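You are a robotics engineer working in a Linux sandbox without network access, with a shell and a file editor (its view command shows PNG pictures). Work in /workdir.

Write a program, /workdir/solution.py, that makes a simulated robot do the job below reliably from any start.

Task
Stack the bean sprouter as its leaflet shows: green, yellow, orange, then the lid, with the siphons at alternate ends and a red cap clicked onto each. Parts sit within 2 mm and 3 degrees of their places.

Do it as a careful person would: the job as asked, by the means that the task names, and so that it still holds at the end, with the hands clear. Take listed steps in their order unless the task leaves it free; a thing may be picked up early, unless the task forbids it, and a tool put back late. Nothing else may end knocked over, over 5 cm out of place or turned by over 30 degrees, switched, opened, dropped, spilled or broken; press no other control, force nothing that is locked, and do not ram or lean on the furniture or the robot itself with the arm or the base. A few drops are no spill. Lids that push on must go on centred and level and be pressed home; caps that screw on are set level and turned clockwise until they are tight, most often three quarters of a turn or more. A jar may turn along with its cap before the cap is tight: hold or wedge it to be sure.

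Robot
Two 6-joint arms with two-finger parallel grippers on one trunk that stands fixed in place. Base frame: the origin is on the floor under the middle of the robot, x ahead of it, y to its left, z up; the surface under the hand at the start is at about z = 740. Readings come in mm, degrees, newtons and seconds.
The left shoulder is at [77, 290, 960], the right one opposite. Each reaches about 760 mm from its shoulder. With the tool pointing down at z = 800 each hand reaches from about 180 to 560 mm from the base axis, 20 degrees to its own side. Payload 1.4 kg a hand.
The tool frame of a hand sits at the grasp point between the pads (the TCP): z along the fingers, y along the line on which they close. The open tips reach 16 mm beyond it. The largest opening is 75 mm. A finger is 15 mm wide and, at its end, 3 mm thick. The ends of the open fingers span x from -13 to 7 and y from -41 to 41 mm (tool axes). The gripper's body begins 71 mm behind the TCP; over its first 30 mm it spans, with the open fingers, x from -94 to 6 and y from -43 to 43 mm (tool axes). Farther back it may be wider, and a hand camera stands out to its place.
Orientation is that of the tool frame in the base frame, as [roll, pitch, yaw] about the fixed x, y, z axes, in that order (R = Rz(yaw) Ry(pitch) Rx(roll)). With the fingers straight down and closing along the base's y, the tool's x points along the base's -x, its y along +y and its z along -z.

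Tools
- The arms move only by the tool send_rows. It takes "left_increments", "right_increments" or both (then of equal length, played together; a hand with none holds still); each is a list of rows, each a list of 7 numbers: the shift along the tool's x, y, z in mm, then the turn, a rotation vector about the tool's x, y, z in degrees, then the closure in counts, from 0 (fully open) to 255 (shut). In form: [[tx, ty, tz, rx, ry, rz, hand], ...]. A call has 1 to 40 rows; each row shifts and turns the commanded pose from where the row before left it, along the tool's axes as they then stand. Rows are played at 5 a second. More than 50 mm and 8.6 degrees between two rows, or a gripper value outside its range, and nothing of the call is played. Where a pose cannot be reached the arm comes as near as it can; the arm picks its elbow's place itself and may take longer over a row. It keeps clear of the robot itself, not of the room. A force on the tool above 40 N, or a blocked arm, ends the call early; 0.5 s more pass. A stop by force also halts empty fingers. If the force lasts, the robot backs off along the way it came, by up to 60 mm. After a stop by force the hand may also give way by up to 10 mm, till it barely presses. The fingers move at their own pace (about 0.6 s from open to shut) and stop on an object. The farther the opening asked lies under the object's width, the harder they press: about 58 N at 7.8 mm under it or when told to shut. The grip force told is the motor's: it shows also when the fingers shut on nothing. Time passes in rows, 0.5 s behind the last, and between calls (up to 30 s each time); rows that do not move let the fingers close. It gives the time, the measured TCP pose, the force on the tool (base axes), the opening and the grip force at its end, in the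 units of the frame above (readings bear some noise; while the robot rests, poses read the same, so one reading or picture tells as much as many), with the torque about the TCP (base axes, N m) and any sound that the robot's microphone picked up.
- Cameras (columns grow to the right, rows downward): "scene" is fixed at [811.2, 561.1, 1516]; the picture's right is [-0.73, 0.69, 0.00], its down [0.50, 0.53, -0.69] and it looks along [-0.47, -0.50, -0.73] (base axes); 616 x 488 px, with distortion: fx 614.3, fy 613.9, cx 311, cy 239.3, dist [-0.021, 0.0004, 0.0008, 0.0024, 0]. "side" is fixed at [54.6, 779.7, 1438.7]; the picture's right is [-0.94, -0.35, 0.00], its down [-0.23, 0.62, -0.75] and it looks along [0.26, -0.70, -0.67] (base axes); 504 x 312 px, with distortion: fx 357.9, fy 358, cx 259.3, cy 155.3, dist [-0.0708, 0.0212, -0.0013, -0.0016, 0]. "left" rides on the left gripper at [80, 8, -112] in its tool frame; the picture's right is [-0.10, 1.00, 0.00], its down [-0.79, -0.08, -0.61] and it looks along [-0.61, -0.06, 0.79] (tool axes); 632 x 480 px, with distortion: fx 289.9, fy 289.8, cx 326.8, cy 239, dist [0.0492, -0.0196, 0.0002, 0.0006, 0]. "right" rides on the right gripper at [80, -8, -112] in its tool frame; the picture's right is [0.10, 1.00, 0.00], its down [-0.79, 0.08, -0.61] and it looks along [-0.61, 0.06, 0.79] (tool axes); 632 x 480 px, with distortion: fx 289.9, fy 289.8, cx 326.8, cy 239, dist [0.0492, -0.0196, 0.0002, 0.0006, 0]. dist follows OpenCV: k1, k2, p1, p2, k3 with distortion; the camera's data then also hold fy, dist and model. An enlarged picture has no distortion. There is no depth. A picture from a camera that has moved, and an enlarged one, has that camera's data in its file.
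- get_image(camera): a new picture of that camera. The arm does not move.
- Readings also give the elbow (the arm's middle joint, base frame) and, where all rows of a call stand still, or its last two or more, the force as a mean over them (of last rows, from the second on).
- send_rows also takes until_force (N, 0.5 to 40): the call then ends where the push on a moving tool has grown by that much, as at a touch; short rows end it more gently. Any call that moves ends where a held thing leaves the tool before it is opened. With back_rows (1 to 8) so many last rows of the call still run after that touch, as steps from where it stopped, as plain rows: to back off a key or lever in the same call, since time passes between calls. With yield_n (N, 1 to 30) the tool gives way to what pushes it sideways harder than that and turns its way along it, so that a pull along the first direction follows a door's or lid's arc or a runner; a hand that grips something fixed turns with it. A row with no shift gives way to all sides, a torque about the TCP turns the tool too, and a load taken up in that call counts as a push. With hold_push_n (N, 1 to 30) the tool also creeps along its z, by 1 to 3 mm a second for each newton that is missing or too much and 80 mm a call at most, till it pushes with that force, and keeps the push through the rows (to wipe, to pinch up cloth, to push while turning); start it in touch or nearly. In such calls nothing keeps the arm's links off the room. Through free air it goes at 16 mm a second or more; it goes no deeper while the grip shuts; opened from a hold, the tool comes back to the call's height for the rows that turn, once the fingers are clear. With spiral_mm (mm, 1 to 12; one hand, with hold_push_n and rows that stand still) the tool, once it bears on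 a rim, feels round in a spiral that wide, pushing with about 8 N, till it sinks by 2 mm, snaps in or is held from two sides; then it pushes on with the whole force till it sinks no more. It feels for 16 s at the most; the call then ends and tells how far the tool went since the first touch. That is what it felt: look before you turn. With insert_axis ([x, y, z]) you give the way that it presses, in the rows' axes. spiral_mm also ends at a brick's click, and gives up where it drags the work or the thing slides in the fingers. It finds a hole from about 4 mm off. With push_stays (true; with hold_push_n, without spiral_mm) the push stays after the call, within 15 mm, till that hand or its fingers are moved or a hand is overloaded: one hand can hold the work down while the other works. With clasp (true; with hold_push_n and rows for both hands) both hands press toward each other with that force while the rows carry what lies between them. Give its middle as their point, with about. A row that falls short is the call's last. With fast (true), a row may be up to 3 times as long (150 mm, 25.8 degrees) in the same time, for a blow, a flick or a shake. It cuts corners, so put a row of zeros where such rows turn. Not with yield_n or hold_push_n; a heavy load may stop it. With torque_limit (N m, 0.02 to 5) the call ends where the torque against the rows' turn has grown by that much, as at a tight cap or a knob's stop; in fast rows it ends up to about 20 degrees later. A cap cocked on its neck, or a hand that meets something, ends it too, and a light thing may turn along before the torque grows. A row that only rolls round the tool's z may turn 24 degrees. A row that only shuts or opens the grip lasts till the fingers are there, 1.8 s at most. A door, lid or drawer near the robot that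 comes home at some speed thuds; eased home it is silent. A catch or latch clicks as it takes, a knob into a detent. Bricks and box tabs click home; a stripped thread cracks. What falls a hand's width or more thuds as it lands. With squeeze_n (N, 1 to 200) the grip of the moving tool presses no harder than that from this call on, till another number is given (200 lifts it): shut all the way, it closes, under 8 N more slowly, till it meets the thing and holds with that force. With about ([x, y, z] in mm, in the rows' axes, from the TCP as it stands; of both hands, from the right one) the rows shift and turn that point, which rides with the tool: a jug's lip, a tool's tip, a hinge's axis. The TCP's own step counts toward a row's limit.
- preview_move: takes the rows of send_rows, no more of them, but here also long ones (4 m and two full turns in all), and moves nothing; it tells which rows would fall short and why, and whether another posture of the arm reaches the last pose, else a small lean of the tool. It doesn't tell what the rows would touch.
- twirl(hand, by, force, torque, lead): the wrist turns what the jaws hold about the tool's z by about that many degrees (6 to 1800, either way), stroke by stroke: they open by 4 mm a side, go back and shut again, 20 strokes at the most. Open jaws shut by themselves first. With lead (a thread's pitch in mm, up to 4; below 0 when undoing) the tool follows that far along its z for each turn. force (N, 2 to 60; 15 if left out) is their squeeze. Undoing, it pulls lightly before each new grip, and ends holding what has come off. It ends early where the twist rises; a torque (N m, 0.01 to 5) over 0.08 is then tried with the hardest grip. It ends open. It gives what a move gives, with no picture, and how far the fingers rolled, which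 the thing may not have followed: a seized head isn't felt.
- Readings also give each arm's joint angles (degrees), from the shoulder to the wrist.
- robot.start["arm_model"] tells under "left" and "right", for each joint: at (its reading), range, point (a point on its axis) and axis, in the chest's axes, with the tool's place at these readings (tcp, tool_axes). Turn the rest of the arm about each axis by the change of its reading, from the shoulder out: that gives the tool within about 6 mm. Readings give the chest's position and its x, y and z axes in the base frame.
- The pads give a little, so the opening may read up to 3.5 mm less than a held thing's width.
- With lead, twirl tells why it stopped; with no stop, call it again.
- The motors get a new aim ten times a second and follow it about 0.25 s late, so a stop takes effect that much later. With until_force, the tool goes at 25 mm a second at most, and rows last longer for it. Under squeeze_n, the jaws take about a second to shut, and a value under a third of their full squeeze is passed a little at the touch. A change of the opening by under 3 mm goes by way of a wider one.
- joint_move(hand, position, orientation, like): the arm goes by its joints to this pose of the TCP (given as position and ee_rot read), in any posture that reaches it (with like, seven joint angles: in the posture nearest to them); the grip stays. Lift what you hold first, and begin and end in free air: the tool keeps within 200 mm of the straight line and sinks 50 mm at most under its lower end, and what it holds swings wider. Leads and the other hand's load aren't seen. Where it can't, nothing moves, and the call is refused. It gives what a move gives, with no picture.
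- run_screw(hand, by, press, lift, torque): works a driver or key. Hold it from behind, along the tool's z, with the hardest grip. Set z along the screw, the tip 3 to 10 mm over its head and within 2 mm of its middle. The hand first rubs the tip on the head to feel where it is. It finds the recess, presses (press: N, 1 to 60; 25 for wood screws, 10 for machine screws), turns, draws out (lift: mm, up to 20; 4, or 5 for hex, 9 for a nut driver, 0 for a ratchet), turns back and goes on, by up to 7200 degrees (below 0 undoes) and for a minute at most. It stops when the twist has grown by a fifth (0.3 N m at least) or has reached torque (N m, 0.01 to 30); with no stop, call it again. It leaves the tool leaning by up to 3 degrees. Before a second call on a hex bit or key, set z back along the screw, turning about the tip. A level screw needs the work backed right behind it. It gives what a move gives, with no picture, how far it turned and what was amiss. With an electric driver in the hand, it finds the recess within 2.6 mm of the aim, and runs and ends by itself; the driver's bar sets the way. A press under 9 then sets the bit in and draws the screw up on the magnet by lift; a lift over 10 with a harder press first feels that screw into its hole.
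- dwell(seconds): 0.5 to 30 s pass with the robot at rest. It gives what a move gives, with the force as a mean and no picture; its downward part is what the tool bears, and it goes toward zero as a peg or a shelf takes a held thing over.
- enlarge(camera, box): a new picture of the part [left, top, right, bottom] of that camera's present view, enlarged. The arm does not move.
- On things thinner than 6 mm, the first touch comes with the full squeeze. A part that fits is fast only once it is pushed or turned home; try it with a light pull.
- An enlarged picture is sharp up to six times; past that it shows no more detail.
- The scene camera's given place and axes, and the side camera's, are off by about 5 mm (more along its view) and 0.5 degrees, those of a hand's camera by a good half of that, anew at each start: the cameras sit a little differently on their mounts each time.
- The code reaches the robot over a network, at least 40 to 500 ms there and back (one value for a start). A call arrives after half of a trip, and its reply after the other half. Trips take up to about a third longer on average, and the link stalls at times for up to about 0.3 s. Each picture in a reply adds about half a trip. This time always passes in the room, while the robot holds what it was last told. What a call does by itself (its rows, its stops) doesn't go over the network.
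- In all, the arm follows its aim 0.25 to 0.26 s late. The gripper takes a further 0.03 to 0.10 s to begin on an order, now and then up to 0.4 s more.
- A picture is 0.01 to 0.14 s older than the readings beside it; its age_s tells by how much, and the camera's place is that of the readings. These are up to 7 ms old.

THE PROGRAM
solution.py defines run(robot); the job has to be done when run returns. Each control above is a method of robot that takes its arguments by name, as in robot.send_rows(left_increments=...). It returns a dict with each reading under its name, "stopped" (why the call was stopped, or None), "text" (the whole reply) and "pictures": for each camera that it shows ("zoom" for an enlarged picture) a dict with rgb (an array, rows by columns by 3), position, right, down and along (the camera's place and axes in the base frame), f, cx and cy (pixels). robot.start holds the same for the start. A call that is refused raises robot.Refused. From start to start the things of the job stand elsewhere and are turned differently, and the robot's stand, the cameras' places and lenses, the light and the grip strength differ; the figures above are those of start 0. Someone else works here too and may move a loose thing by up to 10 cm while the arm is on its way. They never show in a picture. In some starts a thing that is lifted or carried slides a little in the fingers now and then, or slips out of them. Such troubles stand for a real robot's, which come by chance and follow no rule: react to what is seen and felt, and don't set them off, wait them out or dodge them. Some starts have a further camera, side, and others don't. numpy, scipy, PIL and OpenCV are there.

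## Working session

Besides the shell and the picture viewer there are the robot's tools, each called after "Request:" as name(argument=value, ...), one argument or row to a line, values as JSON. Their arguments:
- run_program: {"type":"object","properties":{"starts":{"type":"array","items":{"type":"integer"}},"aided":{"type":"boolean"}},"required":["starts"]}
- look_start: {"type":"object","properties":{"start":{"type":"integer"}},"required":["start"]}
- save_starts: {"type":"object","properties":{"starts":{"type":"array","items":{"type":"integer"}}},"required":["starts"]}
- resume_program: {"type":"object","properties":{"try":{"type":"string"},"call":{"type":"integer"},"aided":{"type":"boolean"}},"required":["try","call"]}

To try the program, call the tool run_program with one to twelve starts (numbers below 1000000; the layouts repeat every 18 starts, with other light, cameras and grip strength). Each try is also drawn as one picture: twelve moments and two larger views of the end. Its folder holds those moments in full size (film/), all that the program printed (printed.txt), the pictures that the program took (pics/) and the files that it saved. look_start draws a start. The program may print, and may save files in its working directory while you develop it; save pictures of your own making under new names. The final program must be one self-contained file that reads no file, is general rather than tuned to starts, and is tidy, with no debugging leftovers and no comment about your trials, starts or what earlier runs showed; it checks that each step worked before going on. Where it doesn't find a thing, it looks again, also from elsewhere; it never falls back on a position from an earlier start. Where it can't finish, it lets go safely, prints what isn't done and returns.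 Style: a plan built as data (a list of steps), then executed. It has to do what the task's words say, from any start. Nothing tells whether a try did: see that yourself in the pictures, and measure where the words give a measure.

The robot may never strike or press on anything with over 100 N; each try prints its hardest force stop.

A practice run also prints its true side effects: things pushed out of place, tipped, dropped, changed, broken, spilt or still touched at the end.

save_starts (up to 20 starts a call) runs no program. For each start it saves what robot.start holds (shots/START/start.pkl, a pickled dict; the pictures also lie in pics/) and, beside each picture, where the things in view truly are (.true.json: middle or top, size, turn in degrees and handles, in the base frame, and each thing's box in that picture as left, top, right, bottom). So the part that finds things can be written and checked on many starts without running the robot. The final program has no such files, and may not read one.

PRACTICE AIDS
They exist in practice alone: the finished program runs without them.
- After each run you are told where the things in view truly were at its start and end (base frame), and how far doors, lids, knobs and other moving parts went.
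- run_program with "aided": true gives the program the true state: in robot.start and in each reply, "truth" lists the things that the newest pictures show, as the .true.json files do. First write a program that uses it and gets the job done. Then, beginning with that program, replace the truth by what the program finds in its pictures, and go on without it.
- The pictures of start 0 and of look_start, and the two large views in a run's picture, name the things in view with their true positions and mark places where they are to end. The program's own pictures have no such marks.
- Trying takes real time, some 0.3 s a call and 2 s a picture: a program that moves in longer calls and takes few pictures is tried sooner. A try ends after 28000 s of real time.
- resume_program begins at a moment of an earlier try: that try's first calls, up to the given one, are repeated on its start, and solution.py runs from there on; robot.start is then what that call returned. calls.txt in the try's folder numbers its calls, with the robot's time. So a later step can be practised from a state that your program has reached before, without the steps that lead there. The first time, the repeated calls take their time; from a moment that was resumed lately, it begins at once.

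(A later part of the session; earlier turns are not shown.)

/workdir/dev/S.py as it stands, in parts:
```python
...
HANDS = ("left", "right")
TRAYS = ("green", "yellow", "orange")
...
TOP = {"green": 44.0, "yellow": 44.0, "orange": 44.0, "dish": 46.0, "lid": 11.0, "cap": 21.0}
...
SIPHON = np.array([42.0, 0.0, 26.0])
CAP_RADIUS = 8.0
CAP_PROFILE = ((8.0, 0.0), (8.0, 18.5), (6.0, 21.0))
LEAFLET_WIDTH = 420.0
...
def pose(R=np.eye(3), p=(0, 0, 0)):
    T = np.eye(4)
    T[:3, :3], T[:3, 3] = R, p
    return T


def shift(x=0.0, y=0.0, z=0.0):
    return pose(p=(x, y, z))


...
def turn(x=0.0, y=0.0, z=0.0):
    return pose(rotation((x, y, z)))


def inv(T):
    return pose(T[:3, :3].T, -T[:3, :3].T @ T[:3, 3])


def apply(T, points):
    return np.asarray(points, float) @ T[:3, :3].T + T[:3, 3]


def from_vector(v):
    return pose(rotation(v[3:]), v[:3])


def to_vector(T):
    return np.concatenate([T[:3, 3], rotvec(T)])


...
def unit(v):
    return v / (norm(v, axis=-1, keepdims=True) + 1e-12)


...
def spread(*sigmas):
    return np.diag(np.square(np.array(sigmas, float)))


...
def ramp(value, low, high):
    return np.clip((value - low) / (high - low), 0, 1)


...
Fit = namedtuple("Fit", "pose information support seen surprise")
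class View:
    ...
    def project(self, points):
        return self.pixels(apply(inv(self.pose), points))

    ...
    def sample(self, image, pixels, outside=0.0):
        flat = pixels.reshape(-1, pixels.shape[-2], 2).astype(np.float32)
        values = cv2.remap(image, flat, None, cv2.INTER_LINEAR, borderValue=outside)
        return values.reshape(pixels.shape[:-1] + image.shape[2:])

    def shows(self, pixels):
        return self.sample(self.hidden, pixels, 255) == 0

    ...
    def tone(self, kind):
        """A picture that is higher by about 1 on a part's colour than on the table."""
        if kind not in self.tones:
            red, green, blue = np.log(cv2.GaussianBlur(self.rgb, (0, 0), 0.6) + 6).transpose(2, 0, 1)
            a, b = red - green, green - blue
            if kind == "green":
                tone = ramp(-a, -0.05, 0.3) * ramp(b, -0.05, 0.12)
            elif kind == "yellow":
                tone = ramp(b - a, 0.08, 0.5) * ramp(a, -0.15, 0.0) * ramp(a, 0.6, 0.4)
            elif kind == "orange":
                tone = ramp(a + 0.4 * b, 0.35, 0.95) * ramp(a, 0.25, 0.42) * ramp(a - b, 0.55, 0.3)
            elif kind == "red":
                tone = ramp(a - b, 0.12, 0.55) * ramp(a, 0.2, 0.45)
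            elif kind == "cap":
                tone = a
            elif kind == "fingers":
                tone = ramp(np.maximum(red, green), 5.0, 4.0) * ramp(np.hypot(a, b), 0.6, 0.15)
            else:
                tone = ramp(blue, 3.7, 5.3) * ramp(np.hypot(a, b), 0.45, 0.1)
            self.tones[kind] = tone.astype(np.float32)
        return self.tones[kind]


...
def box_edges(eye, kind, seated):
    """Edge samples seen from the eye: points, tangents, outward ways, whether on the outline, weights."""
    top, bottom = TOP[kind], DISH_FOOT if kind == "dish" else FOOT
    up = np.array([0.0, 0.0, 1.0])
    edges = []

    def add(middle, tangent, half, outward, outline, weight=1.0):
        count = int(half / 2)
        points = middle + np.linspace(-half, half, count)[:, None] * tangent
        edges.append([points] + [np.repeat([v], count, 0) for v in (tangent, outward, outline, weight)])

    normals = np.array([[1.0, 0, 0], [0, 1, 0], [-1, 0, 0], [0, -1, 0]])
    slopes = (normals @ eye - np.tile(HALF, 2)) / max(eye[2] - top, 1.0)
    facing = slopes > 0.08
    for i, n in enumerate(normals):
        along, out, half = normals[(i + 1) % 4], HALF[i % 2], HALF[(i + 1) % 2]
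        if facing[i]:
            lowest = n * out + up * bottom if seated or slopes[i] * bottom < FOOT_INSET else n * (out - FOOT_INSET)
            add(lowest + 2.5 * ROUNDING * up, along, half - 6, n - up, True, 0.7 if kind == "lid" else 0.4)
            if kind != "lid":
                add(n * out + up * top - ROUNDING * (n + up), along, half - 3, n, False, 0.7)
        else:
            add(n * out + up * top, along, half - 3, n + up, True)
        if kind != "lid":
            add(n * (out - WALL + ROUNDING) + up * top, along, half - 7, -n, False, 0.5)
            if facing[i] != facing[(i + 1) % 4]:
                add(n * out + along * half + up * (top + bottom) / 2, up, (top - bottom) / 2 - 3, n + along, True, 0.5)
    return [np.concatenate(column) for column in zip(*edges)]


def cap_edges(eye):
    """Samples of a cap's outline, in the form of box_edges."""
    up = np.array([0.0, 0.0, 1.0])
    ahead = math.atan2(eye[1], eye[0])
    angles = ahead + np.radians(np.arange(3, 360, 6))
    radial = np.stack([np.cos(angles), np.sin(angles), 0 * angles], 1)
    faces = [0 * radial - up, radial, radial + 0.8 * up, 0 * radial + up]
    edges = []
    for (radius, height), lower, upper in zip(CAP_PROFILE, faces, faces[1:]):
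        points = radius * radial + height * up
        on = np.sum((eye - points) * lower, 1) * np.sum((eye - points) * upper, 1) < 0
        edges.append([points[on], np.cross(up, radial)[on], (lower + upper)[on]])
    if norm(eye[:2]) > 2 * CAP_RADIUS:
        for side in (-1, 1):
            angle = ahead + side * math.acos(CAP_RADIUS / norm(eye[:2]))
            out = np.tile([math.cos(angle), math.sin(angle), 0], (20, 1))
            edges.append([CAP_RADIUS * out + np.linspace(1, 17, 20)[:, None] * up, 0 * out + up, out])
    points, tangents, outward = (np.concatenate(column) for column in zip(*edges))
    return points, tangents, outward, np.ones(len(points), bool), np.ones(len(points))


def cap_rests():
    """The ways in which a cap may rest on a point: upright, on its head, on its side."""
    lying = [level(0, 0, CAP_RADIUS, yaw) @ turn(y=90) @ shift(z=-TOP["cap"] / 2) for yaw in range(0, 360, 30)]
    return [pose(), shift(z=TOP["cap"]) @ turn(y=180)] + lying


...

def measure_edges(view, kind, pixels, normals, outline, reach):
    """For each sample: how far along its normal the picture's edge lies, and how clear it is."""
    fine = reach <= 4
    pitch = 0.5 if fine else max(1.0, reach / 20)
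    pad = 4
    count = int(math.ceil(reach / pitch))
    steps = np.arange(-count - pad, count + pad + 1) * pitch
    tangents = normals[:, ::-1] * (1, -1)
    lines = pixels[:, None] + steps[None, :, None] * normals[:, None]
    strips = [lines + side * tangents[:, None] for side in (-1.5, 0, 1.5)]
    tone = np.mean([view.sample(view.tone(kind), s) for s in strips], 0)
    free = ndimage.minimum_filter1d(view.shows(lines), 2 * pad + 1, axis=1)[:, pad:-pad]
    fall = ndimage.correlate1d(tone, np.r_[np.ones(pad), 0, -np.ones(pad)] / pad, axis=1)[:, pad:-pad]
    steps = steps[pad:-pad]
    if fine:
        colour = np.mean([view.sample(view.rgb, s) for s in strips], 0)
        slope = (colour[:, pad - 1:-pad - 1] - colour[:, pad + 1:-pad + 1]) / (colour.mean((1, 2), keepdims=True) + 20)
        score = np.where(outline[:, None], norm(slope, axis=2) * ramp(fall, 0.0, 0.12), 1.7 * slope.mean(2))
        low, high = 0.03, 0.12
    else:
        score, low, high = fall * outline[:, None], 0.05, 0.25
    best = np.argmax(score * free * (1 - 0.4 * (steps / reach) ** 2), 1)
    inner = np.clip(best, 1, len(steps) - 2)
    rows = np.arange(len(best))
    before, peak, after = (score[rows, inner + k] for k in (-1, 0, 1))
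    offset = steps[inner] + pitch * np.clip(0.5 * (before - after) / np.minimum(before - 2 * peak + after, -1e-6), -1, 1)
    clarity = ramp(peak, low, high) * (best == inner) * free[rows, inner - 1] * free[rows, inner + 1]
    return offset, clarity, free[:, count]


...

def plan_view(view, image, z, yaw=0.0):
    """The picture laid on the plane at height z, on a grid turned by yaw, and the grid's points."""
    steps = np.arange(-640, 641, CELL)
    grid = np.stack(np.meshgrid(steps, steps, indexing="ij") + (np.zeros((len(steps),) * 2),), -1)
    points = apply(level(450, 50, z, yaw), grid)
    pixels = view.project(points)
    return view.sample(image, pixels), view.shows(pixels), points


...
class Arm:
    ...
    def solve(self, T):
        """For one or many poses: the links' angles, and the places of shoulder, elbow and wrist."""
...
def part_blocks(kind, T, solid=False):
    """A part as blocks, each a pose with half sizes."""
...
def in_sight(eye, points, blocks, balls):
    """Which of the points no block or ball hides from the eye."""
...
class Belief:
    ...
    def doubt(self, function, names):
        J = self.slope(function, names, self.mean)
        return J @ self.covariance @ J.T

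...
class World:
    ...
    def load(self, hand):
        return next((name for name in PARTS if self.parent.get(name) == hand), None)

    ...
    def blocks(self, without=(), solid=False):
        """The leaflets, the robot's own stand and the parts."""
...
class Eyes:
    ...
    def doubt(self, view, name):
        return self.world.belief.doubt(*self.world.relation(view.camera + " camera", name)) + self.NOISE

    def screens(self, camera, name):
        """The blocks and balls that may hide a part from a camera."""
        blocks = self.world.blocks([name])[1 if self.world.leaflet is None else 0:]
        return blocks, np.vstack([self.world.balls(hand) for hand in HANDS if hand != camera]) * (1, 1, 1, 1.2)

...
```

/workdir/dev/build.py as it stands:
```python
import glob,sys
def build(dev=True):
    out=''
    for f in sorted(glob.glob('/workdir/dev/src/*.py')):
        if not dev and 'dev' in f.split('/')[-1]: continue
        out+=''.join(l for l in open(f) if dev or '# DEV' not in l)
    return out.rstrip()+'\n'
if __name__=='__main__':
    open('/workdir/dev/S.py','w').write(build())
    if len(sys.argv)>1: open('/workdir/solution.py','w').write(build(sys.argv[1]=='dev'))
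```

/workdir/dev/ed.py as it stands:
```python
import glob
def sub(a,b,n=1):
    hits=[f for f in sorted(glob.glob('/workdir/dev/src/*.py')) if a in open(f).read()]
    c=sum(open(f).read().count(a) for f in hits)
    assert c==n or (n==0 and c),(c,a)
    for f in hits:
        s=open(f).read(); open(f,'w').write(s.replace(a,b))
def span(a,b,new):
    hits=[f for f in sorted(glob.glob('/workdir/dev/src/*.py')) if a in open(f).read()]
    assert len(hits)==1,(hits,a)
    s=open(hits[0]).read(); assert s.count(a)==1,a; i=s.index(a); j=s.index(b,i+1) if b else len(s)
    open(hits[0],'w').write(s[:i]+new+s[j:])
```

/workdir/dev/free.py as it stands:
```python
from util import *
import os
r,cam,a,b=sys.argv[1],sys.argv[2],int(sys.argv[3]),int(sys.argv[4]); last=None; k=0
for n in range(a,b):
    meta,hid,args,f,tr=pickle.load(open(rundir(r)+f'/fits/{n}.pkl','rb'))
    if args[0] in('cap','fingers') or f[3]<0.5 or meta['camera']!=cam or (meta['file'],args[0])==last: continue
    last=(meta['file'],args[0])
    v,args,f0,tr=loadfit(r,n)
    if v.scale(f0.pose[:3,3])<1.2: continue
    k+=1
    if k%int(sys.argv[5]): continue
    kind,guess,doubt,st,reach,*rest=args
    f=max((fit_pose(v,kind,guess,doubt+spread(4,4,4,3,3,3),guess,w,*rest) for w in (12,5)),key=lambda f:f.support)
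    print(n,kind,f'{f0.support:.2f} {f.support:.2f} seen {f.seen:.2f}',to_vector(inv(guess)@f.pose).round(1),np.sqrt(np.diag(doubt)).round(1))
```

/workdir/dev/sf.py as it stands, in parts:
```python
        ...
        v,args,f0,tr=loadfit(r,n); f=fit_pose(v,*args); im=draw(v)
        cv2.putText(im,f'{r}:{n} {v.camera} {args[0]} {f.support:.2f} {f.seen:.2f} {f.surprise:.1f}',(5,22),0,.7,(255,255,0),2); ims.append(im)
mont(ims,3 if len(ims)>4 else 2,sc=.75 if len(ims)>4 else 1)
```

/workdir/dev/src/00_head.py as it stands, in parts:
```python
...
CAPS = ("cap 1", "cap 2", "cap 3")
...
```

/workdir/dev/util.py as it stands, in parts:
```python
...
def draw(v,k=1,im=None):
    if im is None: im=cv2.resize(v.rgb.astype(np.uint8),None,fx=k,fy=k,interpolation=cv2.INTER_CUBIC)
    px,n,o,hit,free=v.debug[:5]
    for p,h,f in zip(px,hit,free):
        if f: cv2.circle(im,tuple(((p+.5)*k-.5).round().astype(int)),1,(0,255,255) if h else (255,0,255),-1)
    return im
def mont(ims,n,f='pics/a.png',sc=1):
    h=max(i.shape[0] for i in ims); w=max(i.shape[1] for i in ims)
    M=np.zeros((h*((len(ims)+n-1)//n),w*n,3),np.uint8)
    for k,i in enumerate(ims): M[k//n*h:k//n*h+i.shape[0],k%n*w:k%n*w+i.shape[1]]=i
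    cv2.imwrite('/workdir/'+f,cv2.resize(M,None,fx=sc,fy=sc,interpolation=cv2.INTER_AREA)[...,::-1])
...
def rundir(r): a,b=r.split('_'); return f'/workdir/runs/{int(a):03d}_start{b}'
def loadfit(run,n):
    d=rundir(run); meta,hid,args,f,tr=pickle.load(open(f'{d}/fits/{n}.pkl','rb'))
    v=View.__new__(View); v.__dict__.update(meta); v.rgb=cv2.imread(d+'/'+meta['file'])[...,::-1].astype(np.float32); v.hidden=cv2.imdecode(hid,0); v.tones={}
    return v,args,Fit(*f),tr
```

```bash
cd /workdir/dev && cp S.py S_old.py && python3 - <<'EOF'
from ed import *
span('def measure_edges(','def plan_view(','''def edge_scores(view, kind, pixels, normals, outline, steps, sharp):
    """For each sample and step along its normal: how much of an edge there is (1 is clear), and if it is in view.

    Sharp edges count on the outline and inside it; else only the fall of the part's colour does.
    """
    pad = 4
    steps = np.pad(steps, pad, "reflect", reflect_type="odd")
    lines = pixels[:, None] + steps[None, :, None] * normals[:, None]
    strips = [lines + side * normals[:, None, ::-1] * (1, -1) for side in (-1.5, 0, 1.5)]
    tone = np.mean([view.sample(view.tone(kind), strip) for strip in strips], 0)
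    free = ndimage.minimum_filter1d(view.shows(lines), 2 * pad + 1, axis=1)[:, pad:-pad]
    fall = ndimage.correlate1d(tone, np.r_[np.ones(pad), 0, -np.ones(pad)] / pad, axis=1)[:, pad:-pad]
    if not sharp:
        return 4 * fall * outline[:, None], free
    colour = np.mean([view.sample(view.rgb, strip) for strip in strips], 0)
    brightness = ndimage.uniform_filter1d(colour.mean(2, keepdims=True), 19, 1)[:, pad:-pad] + 20
    slope = (colour[:, pad - 1:-pad - 1] - colour[:, pad + 1:-pad + 1]) / brightness
    return np.where(outline[:, None], 8 * norm(slope, axis=2) * ramp(fall, 0.0, 0.12), 14 * slope.mean(2)), free


def nearest_edges(scores, free, steps):
    """For each sample: how far along its normal the picture's edge lies, and how clear it is."""
    best = np.argmax(scores * free * (1 - 0.4 * (steps / steps[-1]) ** 2), 1)
    rows, inner = np.arange(len(best)), np.clip(best, 1, len(steps) - 2)
    before, peak, after = (scores[rows, inner + k] for k in (-1, 0, 1))
    fraction = np.clip(0.5 * (before - after) / np.minimum(before - 2 * peak + after, -1e-6), -1, 1)
    clarity = ramp(peak, 0.25, 1) * (best == inner) * free[rows, inner - 1] * free[rows, inner + 1]
    return steps[inner] + fraction * (steps[1] - steps[0]), clarity


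def likeliest_step(scores, weights, steps, J, prior, drift):
    """Searches at random, ever more finely, for the change of pose that lays most samples on edges."""
    random, rows = np.random.default_rng(0), np.arange(len(J))
    peaks = np.tanh(np.maximum(scores, 0) / 1.5) * (scores == ndimage.maximum_filter1d(scores, 5, 1))
    best = np.zeros((1, 6))
    for blur in np.geomspace(steps[-1] / 2.5, 1, 10):
        distances = np.arange(-int(3 * blur), int(3 * blur) + 1)
        field = np.max([np.roll(peaks, k, 1) * (1 - abs(k) / (3 * blur + 1)) for k in distances], 0)
        field -= 0.7 * field.mean(1, keepdims=True)
        field[:, [0, -1]] = 0
        scatter = np.linalg.inv(4 * J.T @ (weights[:, None] * J) / (weights.sum() + 1) / blur ** 2 + prior)
        jumps = random.multivariate_normal(np.zeros(6), scatter, 600, method="cholesky")
        tries = np.vstack([best, random.choice(best, 600) + jumps])
        cells = np.clip(2 * (tries @ J.T - steps[0]) + 0.5, 0, len(steps) - 1).astype(int)
        merit = field[rows, cells] @ weights - 0.5 * np.sum((tries + drift) @ prior * (tries + drift), 1)
        best = tries[np.argsort(-merit)[:20]]
    return best[0]


def fit_pose(view, kind, guess, doubt, start, reach, blocks=(), balls=np.zeros((0, 4)), seated=False):
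    """Fits the edges within reach mm of start, for a part expected at guess with the covariance doubt."""
    edges = {"cap": cap_edges, "fingers": finger_edges}.get(kind, lambda eye: box_edges(eye, kind, seated))
    prior = np.linalg.inv(doubt + 1e-6 * np.eye(6))
    scale = view.scale(apply(start, (0, 0, TOP.get(kind, 0))))
    widest = float(np.clip(reach * scale, 6, 90))
    stages = [("rough", width) for width in (widest, widest / 1.5, widest / 2.2) if width > 18]
    stages += [("search", min(widest, 18)), ("search", 6), ("fine", 2.5), ("fine", 2.5)]
    T = start
    for stage, width in stages:
        local = inv(view.pose) @ T
        points, tangents, outward, outline, weights = edges(inv(local)[:3, 3])
        pixels = view.pixels(apply(local, points))
        flow = np.stack([view.pixels(apply(local, points + 0.1 * e)) - pixels for e in np.eye(3)], -1) * 10
        normals = unit(np.einsum("nij,nj->ni", flow, tangents))[:, ::-1] * (1, -1)
        normals *= np.sign(np.einsum("ni,nij,nj->n", normals, flow, outward))[:, None]
        push = np.einsum("ni,nij->nj", normals, flow)
        J = np.hstack([push, np.radians(np.cross(points, push))])
        steps = np.linspace(-width, width, 41) if stage == "rough" else np.arange(-int(2 * width), 2 * width + 0.1) / 2
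        scores, free = edge_scores(view, kind, pixels, normals, outline, steps, stage != "rough")
        seen = free[:, len(steps) // 2] & in_sight(view.pose[:3, 3], apply(T, points), blocks, balls)
        if seen.mean() < 0.08:
            return Fit(T, np.zeros((6, 6)), 0.0, 0.0, 0.0)
        drift, step = to_vector(inv(guess) @ T), np.zeros(6)
        if stage == "search":
            step = likeliest_step((scores * free)[seen], weights[seen], steps, J[seen], prior, drift)
        else:
            offset, clarity = nearest_edges(scores, free, steps)
            noise = max(math.hypot(1.2, scale * (0.15 if kind == "cap" else 0.8)), width / 2.5)
            for tolerance in (0.8, 0.5, 0.3, 0.25, 0.2):
                w = weights * clarity * seen / (1 + ((offset - J @ step) / (tolerance * width)) ** 2) / noise ** 2
                information = J.T @ (w[:, None] * J)
                step = np.linalg.solve(information + prior, J.T @ (w * offset) - prior @ drift)
        T = T @ from_vector(step)
    hit = (np.abs(offset - J @ step) < max(0.8, (0.35 if kind == "cap" else 0.55) * scale ** 0.75)) & (clarity > 0.2)
    view.debug = (pixels, normals, offset, hit, seen, points, outline, offset - J @ step, push)  # DEV
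    counted = np.where(outline, 1.0, 0.4)
    support = (counted * hit)[seen].sum() / max(counted[seen].sum(), 1.0)
    return Fit(T, information, support, seen.mean(), math.sqrt(drift @ prior @ drift))


''')
EOF
python3 build.py dev; cat > ev.py <<'EOF'
from util import *
import S_old
out=[]; t0=t1=0
for r,b in (('15_1',760),('15_0',480)):
  last=None
  for n in range(40,b):
    try: meta,hid,args,f,tr=pickle.load(open(rundir(r)+f'/fits/{n}.pkl','rb'))
    except FileNotFoundError: break
    if args[0]=='fingers' or f[3]<0.25 or (meta['file'],args[0])==last: continue
    last=(meta['file'],args[0])
    if n%2: continue
    v,args,f0,tr=loadfit(r,n)
    kind,guess,doubt,st,reach,*rest=args
    L=doubt+(spread(3,3,3,1.5,1.5,1.5)); v.tone(kind)
    t=time.time(); a=max((S_old.fit_pose(v,kind,guess,L,st,w,*rest) for w in (12,1)),key=lambda f:f.support); t0+=time.time()-t
    t=time.time(); c=fit_pose(v,kind,guess,L,st,12,*rest); t1+=time.time()-t
    d=fit_pose(v,*args)
    out.append((r,n,kind,v.camera,f0.support,d.support,a.support,c.support))
print(len(out),t0/len(out),t1/len(out))
for k in TRAYS+('dish','lid','cap'):
    A=np.array([o[4:] for o in out if o[2]==k]); print(k,len(A),A.mean(0),(A<.7).mean(0))
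print([(o[0],o[1],o[2],round(float(o[6]),2),round(float(o[7]),2)) for o in out if o[7]<o[6]-.1])
EOF
python3 ev.py
```

```text
307 0.03932619017187858 0.04219963884508959
green 64 [0.8 0.8 0.8 0.8] [0.2 0.2 0.  0. ]
yellow 78 [0.8 0.8 0.8 0.9] [0.2 0.2 0.2 0.1]
orange 45 [0.7 0.7 0.8 0.8] [0.4 0.4 0.3 0.3]
dish 15 [0.8 0.8 0.8 0.9] [0.1 0.1 0.1 0.1]
lid 24 [0.9 0.9 1.  1. ] [0.1 0.1 0.  0. ]
cap 81 [0.7 0.7 0.8 0.8] [0.4 0.3 0.1 0.1]
[('15_1', 148, 'dish', 0.83, 0.61), ('15_1', 344, 'green', 0.7, 0.52), ('15_1', 498, 'cap', 0.95, 0.84), ('15_1', 590, 'cap', 0.72, 0.54), ('15_1', 712, 'cap', 0.35, 0.23), ('15_1', 750, 'orange', 0.72, 0.57), ('15_0', 298, 'orange', 0.72, 0.59), ('15_0', 336, 'yellow', 0.89, 0.67), ('15_0', 432, 'lid', 0.97, 0.85)]
```

```bash
cd /workdir/dev && cat >> ev.py <<'EOF'
bad=[o for o in out if o[7]<.68]; print(len(bad))
ims=[]
for o in bad[::max(1,len(bad)//12)][:12]:
    v,args,f0,tr=loadfit(o[0],o[1]); kind,guess,doubt,st,reach,*rest=args
    c=fit_pose(v,kind,guess,doubt+spread(3,3,3,1.5,1.5,1.5),st,12,*rest); im=draw(v)
    cv2.putText(im,f'{o[0]}:{o[1]} {v.camera} {kind} {c.support:.2f} {c.seen:.2f}',(5,26),0,.9,(255,255,0),2); ims.append(im)
mont(ims,4,sc=.7)
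EOF
sed -i 's/^out=\[\]/np.set_printoptions(precision=3); out=[]/' ev.py; python3 ev.py | cut -c1-150
```

```text
307 0.03279304271412206 0.0328150665332906
green 64 [0.778 0.784 0.842 0.834] [0.172 0.188 0.047 0.047]
yellow 78 [0.796 0.803 0.828 0.851] [0.179 0.205 0.192 0.128]
orange 45 [0.72  0.734 0.776 0.784] [0.422 0.378 0.311 0.289]
dish 15 [0.829 0.814 0.839 0.864] [0.067 0.133 0.133 0.067]
lid 24 [0.904 0.922 0.973 0.97 ] [0.125 0.083 0.    0.   ]
cap 81 [0.672 0.676 0.824 0.816] [0.358 0.346 0.148 0.148]
[('15_1', 148, 'dish', 0.83, 0.61), ('15_1', 344, 'green', 0.7, 0.52), ('15_1', 498, 'cap', 0.95, 0.84), ('15_1', 590, 'cap', 0.72, 0.54), ('15_1', 71
33
```

View /workdir/pics/a.png

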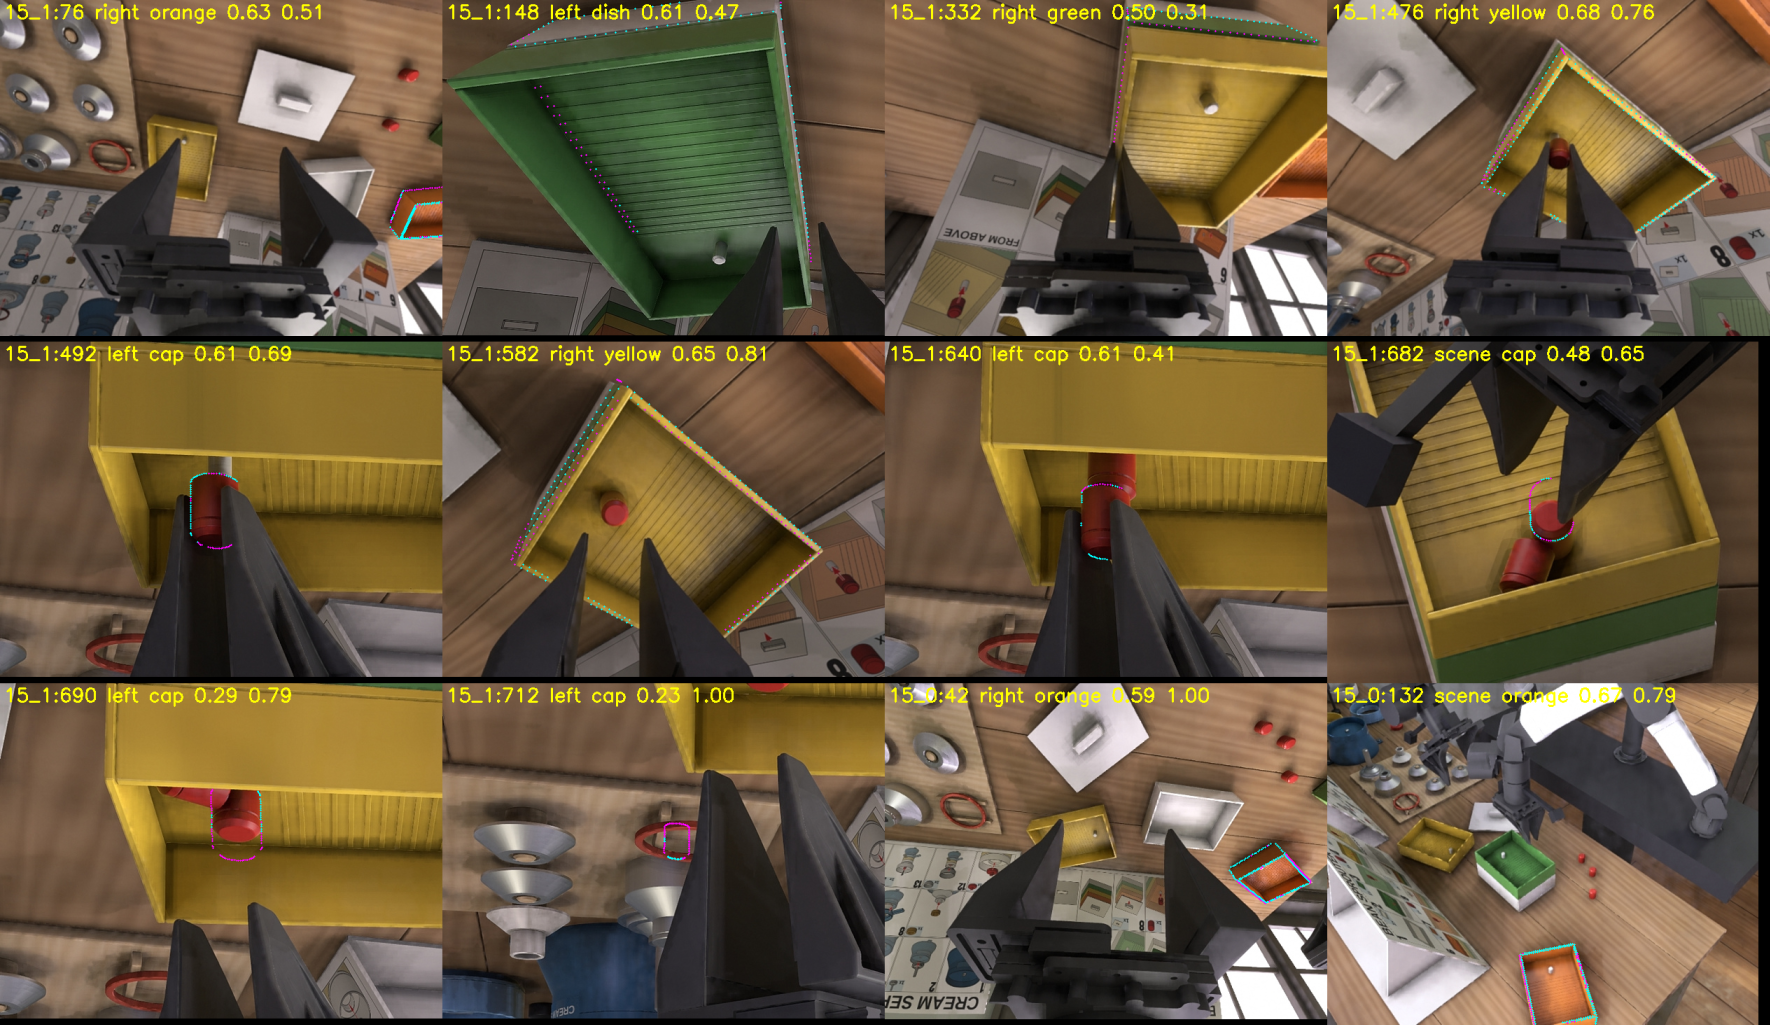

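```bash
cd /workdir/dev && python3 - <<'EOF'
from util import *
import S
v,args,f0,tr=loadfit('15_1',582); kind,guess,doubt,st,reach,*rest=args
be=S.box_edges
def top(eye,k,s):
    e=be(eye,k,s); m=e[0][:,2]>43; return [c[m] for c in e]
S.box_edges=top
T=st
for i in range(3):
    c=fit_pose(v,kind,guess,spread(6,6,6,4,4,4),T,12,*rest); T=c.pose; print(c.support,to_vector(inv(guess)@T), apply(inv(T),v.pose[:3,3]))
S.box_edges=be
c=fit_pose(v,kind,T,spread(.2,.2,.2,.1,.1,.1),T,1,*rest); print(c.support)
im=draw(v,3); px=v.debug[0][v.debug[4]]; a=(px.min(0)*3-30).astype(int); b=(px.max(0)*3+30).astype(int)
mont([im[a[1]:b[1],a[0]:b[0]]],1,sc=.8)
EOF
```

```text
0.656060606060606 [-0.43 -1.19  1.19 -0.13  1.02 -0.  ] [ 84.72 -49.73 211.23]
0.6666666666666666 [-1.01 -1.09  0.35  0.04  1.69 -0.05] [ 82.83 -49.13 213.22]
0.6636363636363636 [-0.96 -1.09  0.4   0.05  1.66 -0.04] [ 82.91 -49.11 213.12]
0.6666666666666666
```

View /workdir/pics/a.png

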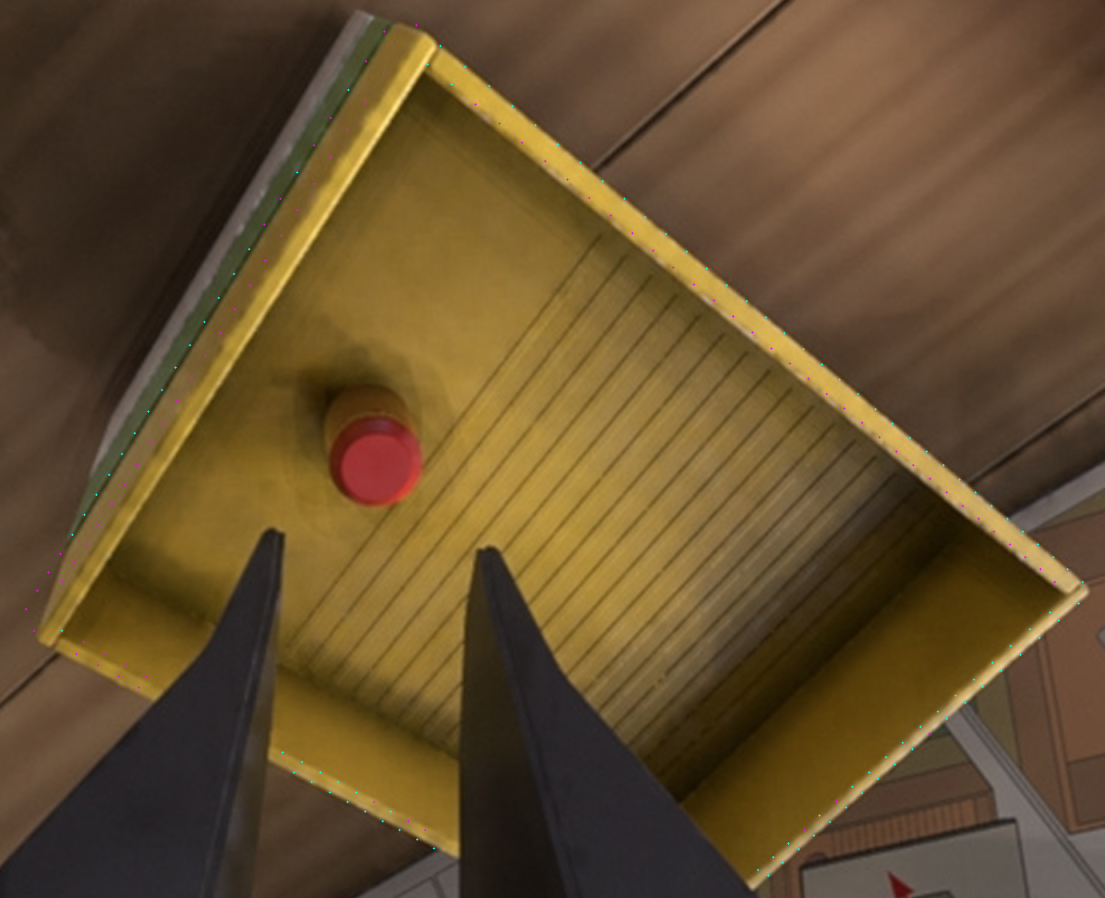

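```bash
cd /workdir/dev && python3 - <<'EOF'
from ed import *
sub("facing = slopes > 0.08","facing = slopes > 0.015")
sub("along, half - 7, -n, False, 0.5)","along, half - 7, -n, False, 0.7)")
sub("blocks = self.world.blocks([name])[1 if","blocks = self.world.blocks([name], name not in CAPS)[1 if")
EOF
python3 build.py dev; python3 ev.py | cut -c1-150;  python3 free.py 15_1 right 380 600 3 | sed -E 's/  +/ /g'
```

```text
307 0.03851275102323352 0.04250864019611371
green 64 [0.778 0.784 0.842 0.825] [0.172 0.188 0.047 0.062]
yellow 78 [0.796 0.797 0.828 0.855] [0.179 0.218 0.192 0.103]
orange 45 [0.72  0.745 0.776 0.798] [0.422 0.311 0.311 0.222]
dish 15 [0.829 0.854 0.839 0.901] [0.067 0.    0.133 0.   ]
lid 24 [0.904 0.922 0.973 0.97 ] [0.125 0.083 0.    0.   ]
cap 81 [0.672 0.676 0.824 0.816] [0.358 0.346 0.148 0.148]
[('15_1', 100, 'green', 0.84, 0.66), ('15_1', 332, 'green', 0.49, 0.39), ('15_1', 364, 'green', 0.81, 0.3), ('15_1', 498, 'cap', 0.95, 0.84), ('15_1',
31
411 yellow 0.51 0.80 seen 0.78 [-0.4 1.9 1.9 -0. -0.1 -0.2] [1.5 1.9 1.5 0.5 0.4 0.6]
434 yellow 0.59 0.78 seen 0.77 [-2.3 -1. 0.6 -0.3 -0.5 -0. ] [1.2 1.5 1. 0.4 0.3 0.3]
460 yellow 0.53 0.76 seen 0.77 [-3.1 -0.6 -1.3 0. -0.8 0.1] [1.3 1.5 1. 0.3 0.3 0.6]
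486 yellow 0.67 0.61 seen 0.78 [-1. -0.3 1.6 -0.4 0.7 -0.1] [1.3 1.6 1.2 0.3 0.3 0.3]
514 yellow 0.79 0.85 seen 0.78 [-3.6 0.9 -2.1 0.3 -0.8 -0.2] [1.5 1.9 1.4 0.4 0.4 0.4]
541 yellow 0.54 0.64 seen 0.76 [-3.8 0.2 -0. -0. -0.7 0.1] [1.5 1.9 1.4 0.4 0.4 0.4]
570 yellow 0.56 0.84 seen 0.70 [-1.7 -0.7 -4.9 0.7 -1.8 0.1] [1.2 1.4 0.8 0.3 0.3 0.6]
```

```bash
cd /workdir/dev && cat > sl.py <<'EOF'
from util import *
ims=[]
for a in sys.argv[1:]:
    r,ns=a.split(':')
    for n in ns.split(','):
        v,args,f0,tr=loadfit(r,n); kind,guess,doubt,st,reach,*rest=args
        f=fit_pose(v,kind,guess,doubt+spread(3,3,3,1.5,1.5,1.5),st,12,*rest); im=draw(v)
        print(n,to_vector(inv(guess)@f.pose),apply(inv(f.pose),v.pose[:3,3]))
        cv2.putText(im,f'{r}:{n} {v.camera} {args[0]} {f.support:.2f} {f.seen:.2f} {f.surprise:.1f}',(5,470),0,.7,(255,255,0),2); ims.append(im)
mont(ims,3 if len(ims)>4 else 2,sc=.75 if len(ims)>4 else 1)
EOF
python3 sl.py 15_1:100,364,486,460
```

```text
100 [ 0.77 -0.4  -0.97 -1.61  0.38 -0.33] [-103.4    59.13  132.91]
364 [-0.23 -2.92  5.75  1.07 -0.17 -0.09] [-103.73  -55.14  205.38]
486 [-4.52  0.09  0.27 -0.01 -0.72 -0.16] [ 94.86 -57.02 163.54]
460 [-3.12 -0.61 -1.3   0.02 -0.78  0.12] [ 96.26 -63.88 162.19]
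```

View /workdir/pics/a.png

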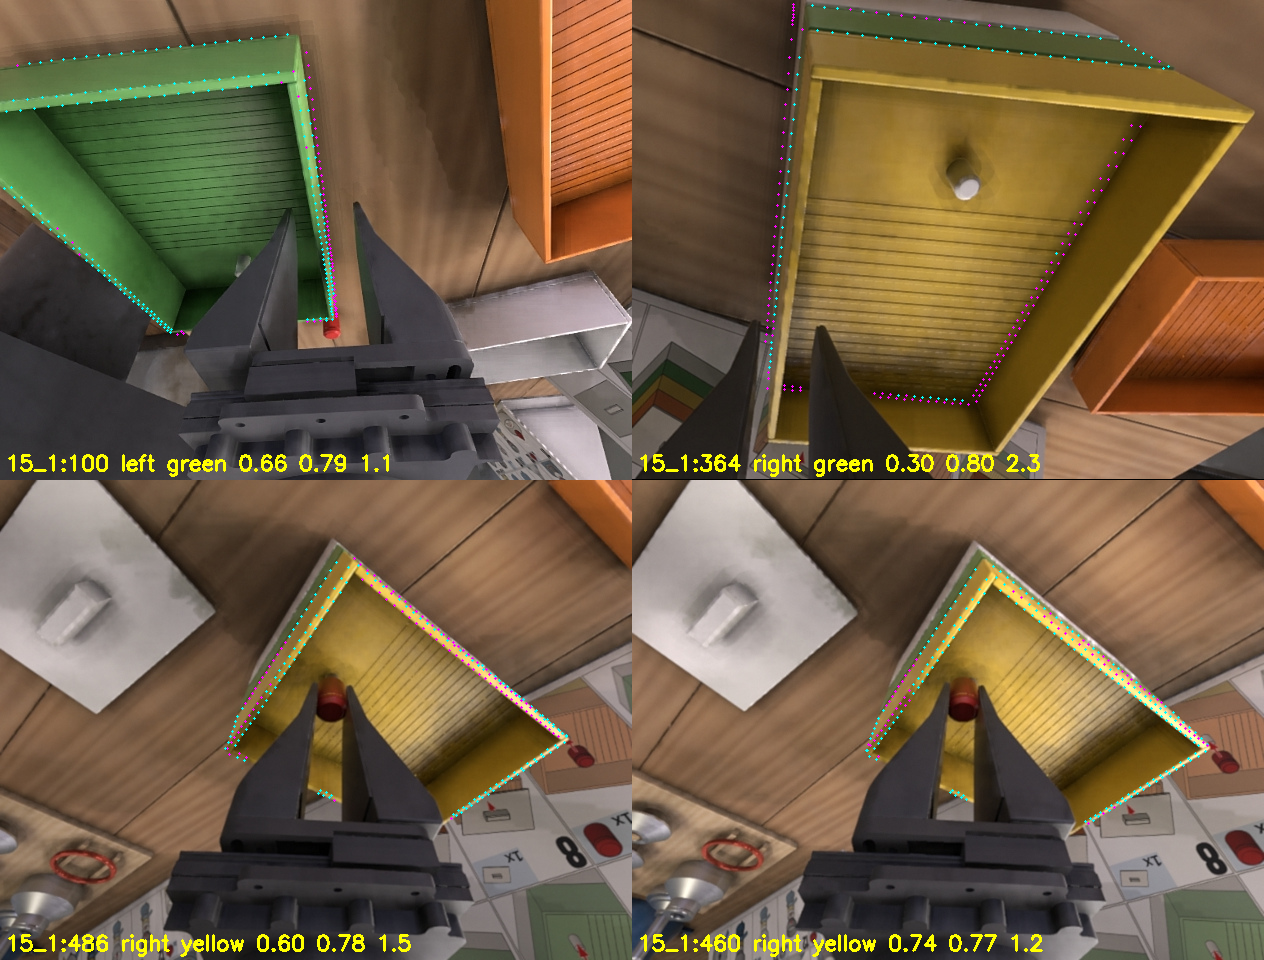

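```bash
cd /workdir/dev && python3 - <<'EOF'
from ed import *
sub("(scores * free)[seen], weights[seen], steps","(scores * free)[seen], counted[seen], steps")
sub("    counted = np.where(outline, 1.0, 0.4)\n","")
sub("        drift, step = to_vector(inv(guess) @ T), np.zeros(6)\n","        drift, step, counted = to_vector(inv(guess) @ T), np.zeros(6), np.where(outline, 1.0, 0.5)\n")
EOF
python3 build.py dev; cat > intr.py <<'EOF'
from util import *
for r,cam,b in (('15_1','right',760),('15_1','left',760),('15_0','left',440)):
    vs=[]; last=None
    for n in range(40,b):
        meta,hid,args,f,tr=pickle.load(open(rundir(r)+f'/fits/{n}.pkl','rb'))
        if args[0] not in TRAYS or f[3]<0.7 or meta['camera']!=cam or meta['file']==last: continue
        if norm(f[0][:3,3]-meta['pose'][:3,3])>260: continue
        last=meta['file']; vs.append(n)
    vs=[loadfit(r,n) for n in vs[::max(1,len(vs)//14)]]
    res=[]
    for df,dx,dy in ((0,0,0),(.02,0,0),(-.02,0,0),(.04,0,0),(-.04,0,0),(0,.02,0),(0,-.02,0),(0,0,.02),(0,0,-.02)):
        s=[]
        for v,args,f0,tr in vs:
            kind,guess,doubt,st,reach,*rest=args
            F,C,P=v.focal.copy(),v.centre.copy(),v.pose
            v.focal=F*(1+df); v.centre=C+F*(dx,dy); v.pose=P@turn(-57*dy,57*dx)@shift(z=-df*apply(inv(P),guess[:3,3])[2])
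            s.append(fit_pose(v,kind,guess,doubt+spread(4,4,4,2,2,2),st,12,*rest).support)
            v.focal,v.centre,v.pose=F,C,P
        res.append(np.mean(s))
    print(r,cam,len(vs),np.round(res,3).tolist())
EOF
python3 intr.py; ls ../runs/015_start1/pics | sed -n 200,204p; cat ../runs/015_start1/pics/$(ls ../runs/015_start1/pics | grep zoom.json | sed -n 100p) | tr -d ' \n'
```

```text
15_1 right 16 [0.785, 0.782, 0.752, 0.741, 0.708, 0.778, 0.751, 0.785, 0.77]
15_1 left 7 [0.815, 0.745, 0.782, 0.755, 0.723, 0.729, 0.755, 0.805, 0.802]
15_0 left 15 [0.804, 0.811, 0.785, 0.764, 0.778, 0.788, 0.781, 0.79, 0.797]
1059_side.png
105_zoom.json
105_zoom.png
1060_left.json
1060_left.png
{"position":[-13.8,-38.1,1743.2],"right":[-0.0527,-0.9986,0.0],"down":[-0.9001,0.0475,-0.433],"along":[0.4324,-0.0228,-0.9014],"f":3852.9,"cx":-1007.5,"cy":314.8,"age_s":0.062}
```

```bash
cd /workdir/dev && python3 - <<'EOF'
from ed import *
span('def cap_edges(eye):','def cap_rests','''def round_edges(eye, profile, centre=(0, 0, 0)):
    """Samples of the outline of a cylinder with a bevelled top, in the form of box_edges."""
    up, eye = np.array([0.0, 0.0, 1.0]), eye - centre
    ahead = math.atan2(eye[1], eye[0])
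    angles = ahead + np.radians(np.arange(3, 360, 6))
    radial = np.stack([np.cos(angles), np.sin(angles), 0 * angles], 1)
    faces = [0 * radial - up, radial, radial + 0.8 * up, 0 * radial + up]
    edges = []
    for (radius, height), lower, upper in zip(profile, faces, faces[1:]):
        points = radius * radial + height * up
        on = np.sum((eye - points) * lower, 1) * np.sum((eye - points) * upper, 1) < 0
        edges.append([points[on], np.cross(up, radial)[on], (lower + upper)[on]])
    (radius, low), (_, high), _ = profile
    for side in (-1, 1) if norm(eye[:2]) > 0.15 * norm(eye) else ():
        angle = ahead + side * math.acos(min(radius / norm(eye[:2]), 1))
        out = np.tile([math.cos(angle), math.sin(angle), 0], (20, 1))
        edges.append([radius * out + np.linspace(low + 1, high - 1, 20)[:, None] * up, 0 * out + up, out])
    points, tangents, outward = (np.concatenate(column) for column in zip(*edges))
    return points + centre, tangents, outward, np.ones(len(points), bool), np.ones(len(points))


''')
sub('''    edges = {"cap": cap_edges, "fingers": finger_edges}.get(kind, lambda eye: box_edges(eye, kind, seated))
''','''    edges = {"cap": lambda eye: round_edges(eye, CAP_PROFILE),
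             "siphon": lambda eye: round_edges(eye, SIPHON_PROFILE, SIPHON * (1, 1, 0)),
             "fingers": finger_edges}.get(kind, lambda eye: box_edges(eye, kind, seated))
    small = kind in ("cap", "siphon")
''')
sub('(0.15 if kind == "cap" else 0.8)','(0.15 if small else 0.8)')
sub('(0.35 if kind == "cap" else 0.55)','(0.35 if small else 0.55)')
sub("CAP_RADIUS = 8.0\n","SIPHON_PROFILE = ((4.0, 11.0), (4.0, 25.2), (3.2, 26.0))\nCAP_RADIUS = 8.0\n")
sub('''            elif kind == "fingers":
''','''            elif kind == "siphon":
                tone = blue - np.maximum(red, green)
            elif kind == "fingers":
''')
EOF
python3 build.py dev; python3 - <<'EOF'
from util import *
import S
vs=[]
for r,b in (('15_1',560),('15_0',440)):
    last=None; tray=None
    for n in range(100,b):
        meta,hid,args,f,tr=pickle.load(open(rundir(r)+f'/fits/{n}.pkl','rb'))
        if args[0]!='cap' or f[0][2,3]<800 or meta['file']==last or meta['camera'] not in HANDS: continue
        last=meta['file']
        fl=[B for B,h in args[5] if abs(h[2]-5.5)<.01 and norm(B[:3,3]-f[0][:3,3])<55]
        if fl: vs.append((r,n,fl[0]@shift(z=-5.5)))
vs=[(loadfit(r,n),T) for r,n,T in vs[::max(1,len(vs)//18)]][:18]
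def go(x,T):
    v,args,f0,tr=x
    bl=[(B,h) for B,h in args[5] if abs(h[2]-5.5)>.01]+part_blocks('cap',f0.pose)
    return fit_pose(v,'siphon',T,spread(2,2,1,.1,.1,.1),T,4,bl,args[6])
for rad in (3.8,4.2,4.4,4.0):
    S.SIPHON_PROFILE=((rad,11.),(rad,25.2),(rad-.8,26.))
    print(rad,np.mean([go(*a).support for a in vs]))
ims=[]
for x,T in vs:
    f=go(x,T); v=x[0]; im=draw(v) if f.seen else v.rgb.astype(np.uint8); c=v.project(apply(T,(42,0,20))); s=int(v.scale(T[:3,3])*14)
    im=cv2.resize(cv2.getRectSubPix(im,(2*s,2*s),tuple(c)),(200,200)); cv2.putText(im,f'{f.support:.2f} {f.seen:.2f} {norm(f.pose[:3,3]-T[:3,3]):.1f}',(3,14),0,.5,(0,255,255),1); ims.append(im)
mont(ims,6)
EOF
```

```text
3.8 0.5417410461031743
4.2 0.48102252525113076
4.4 0.32782250935744667
4.0 0.5587314343563641
```

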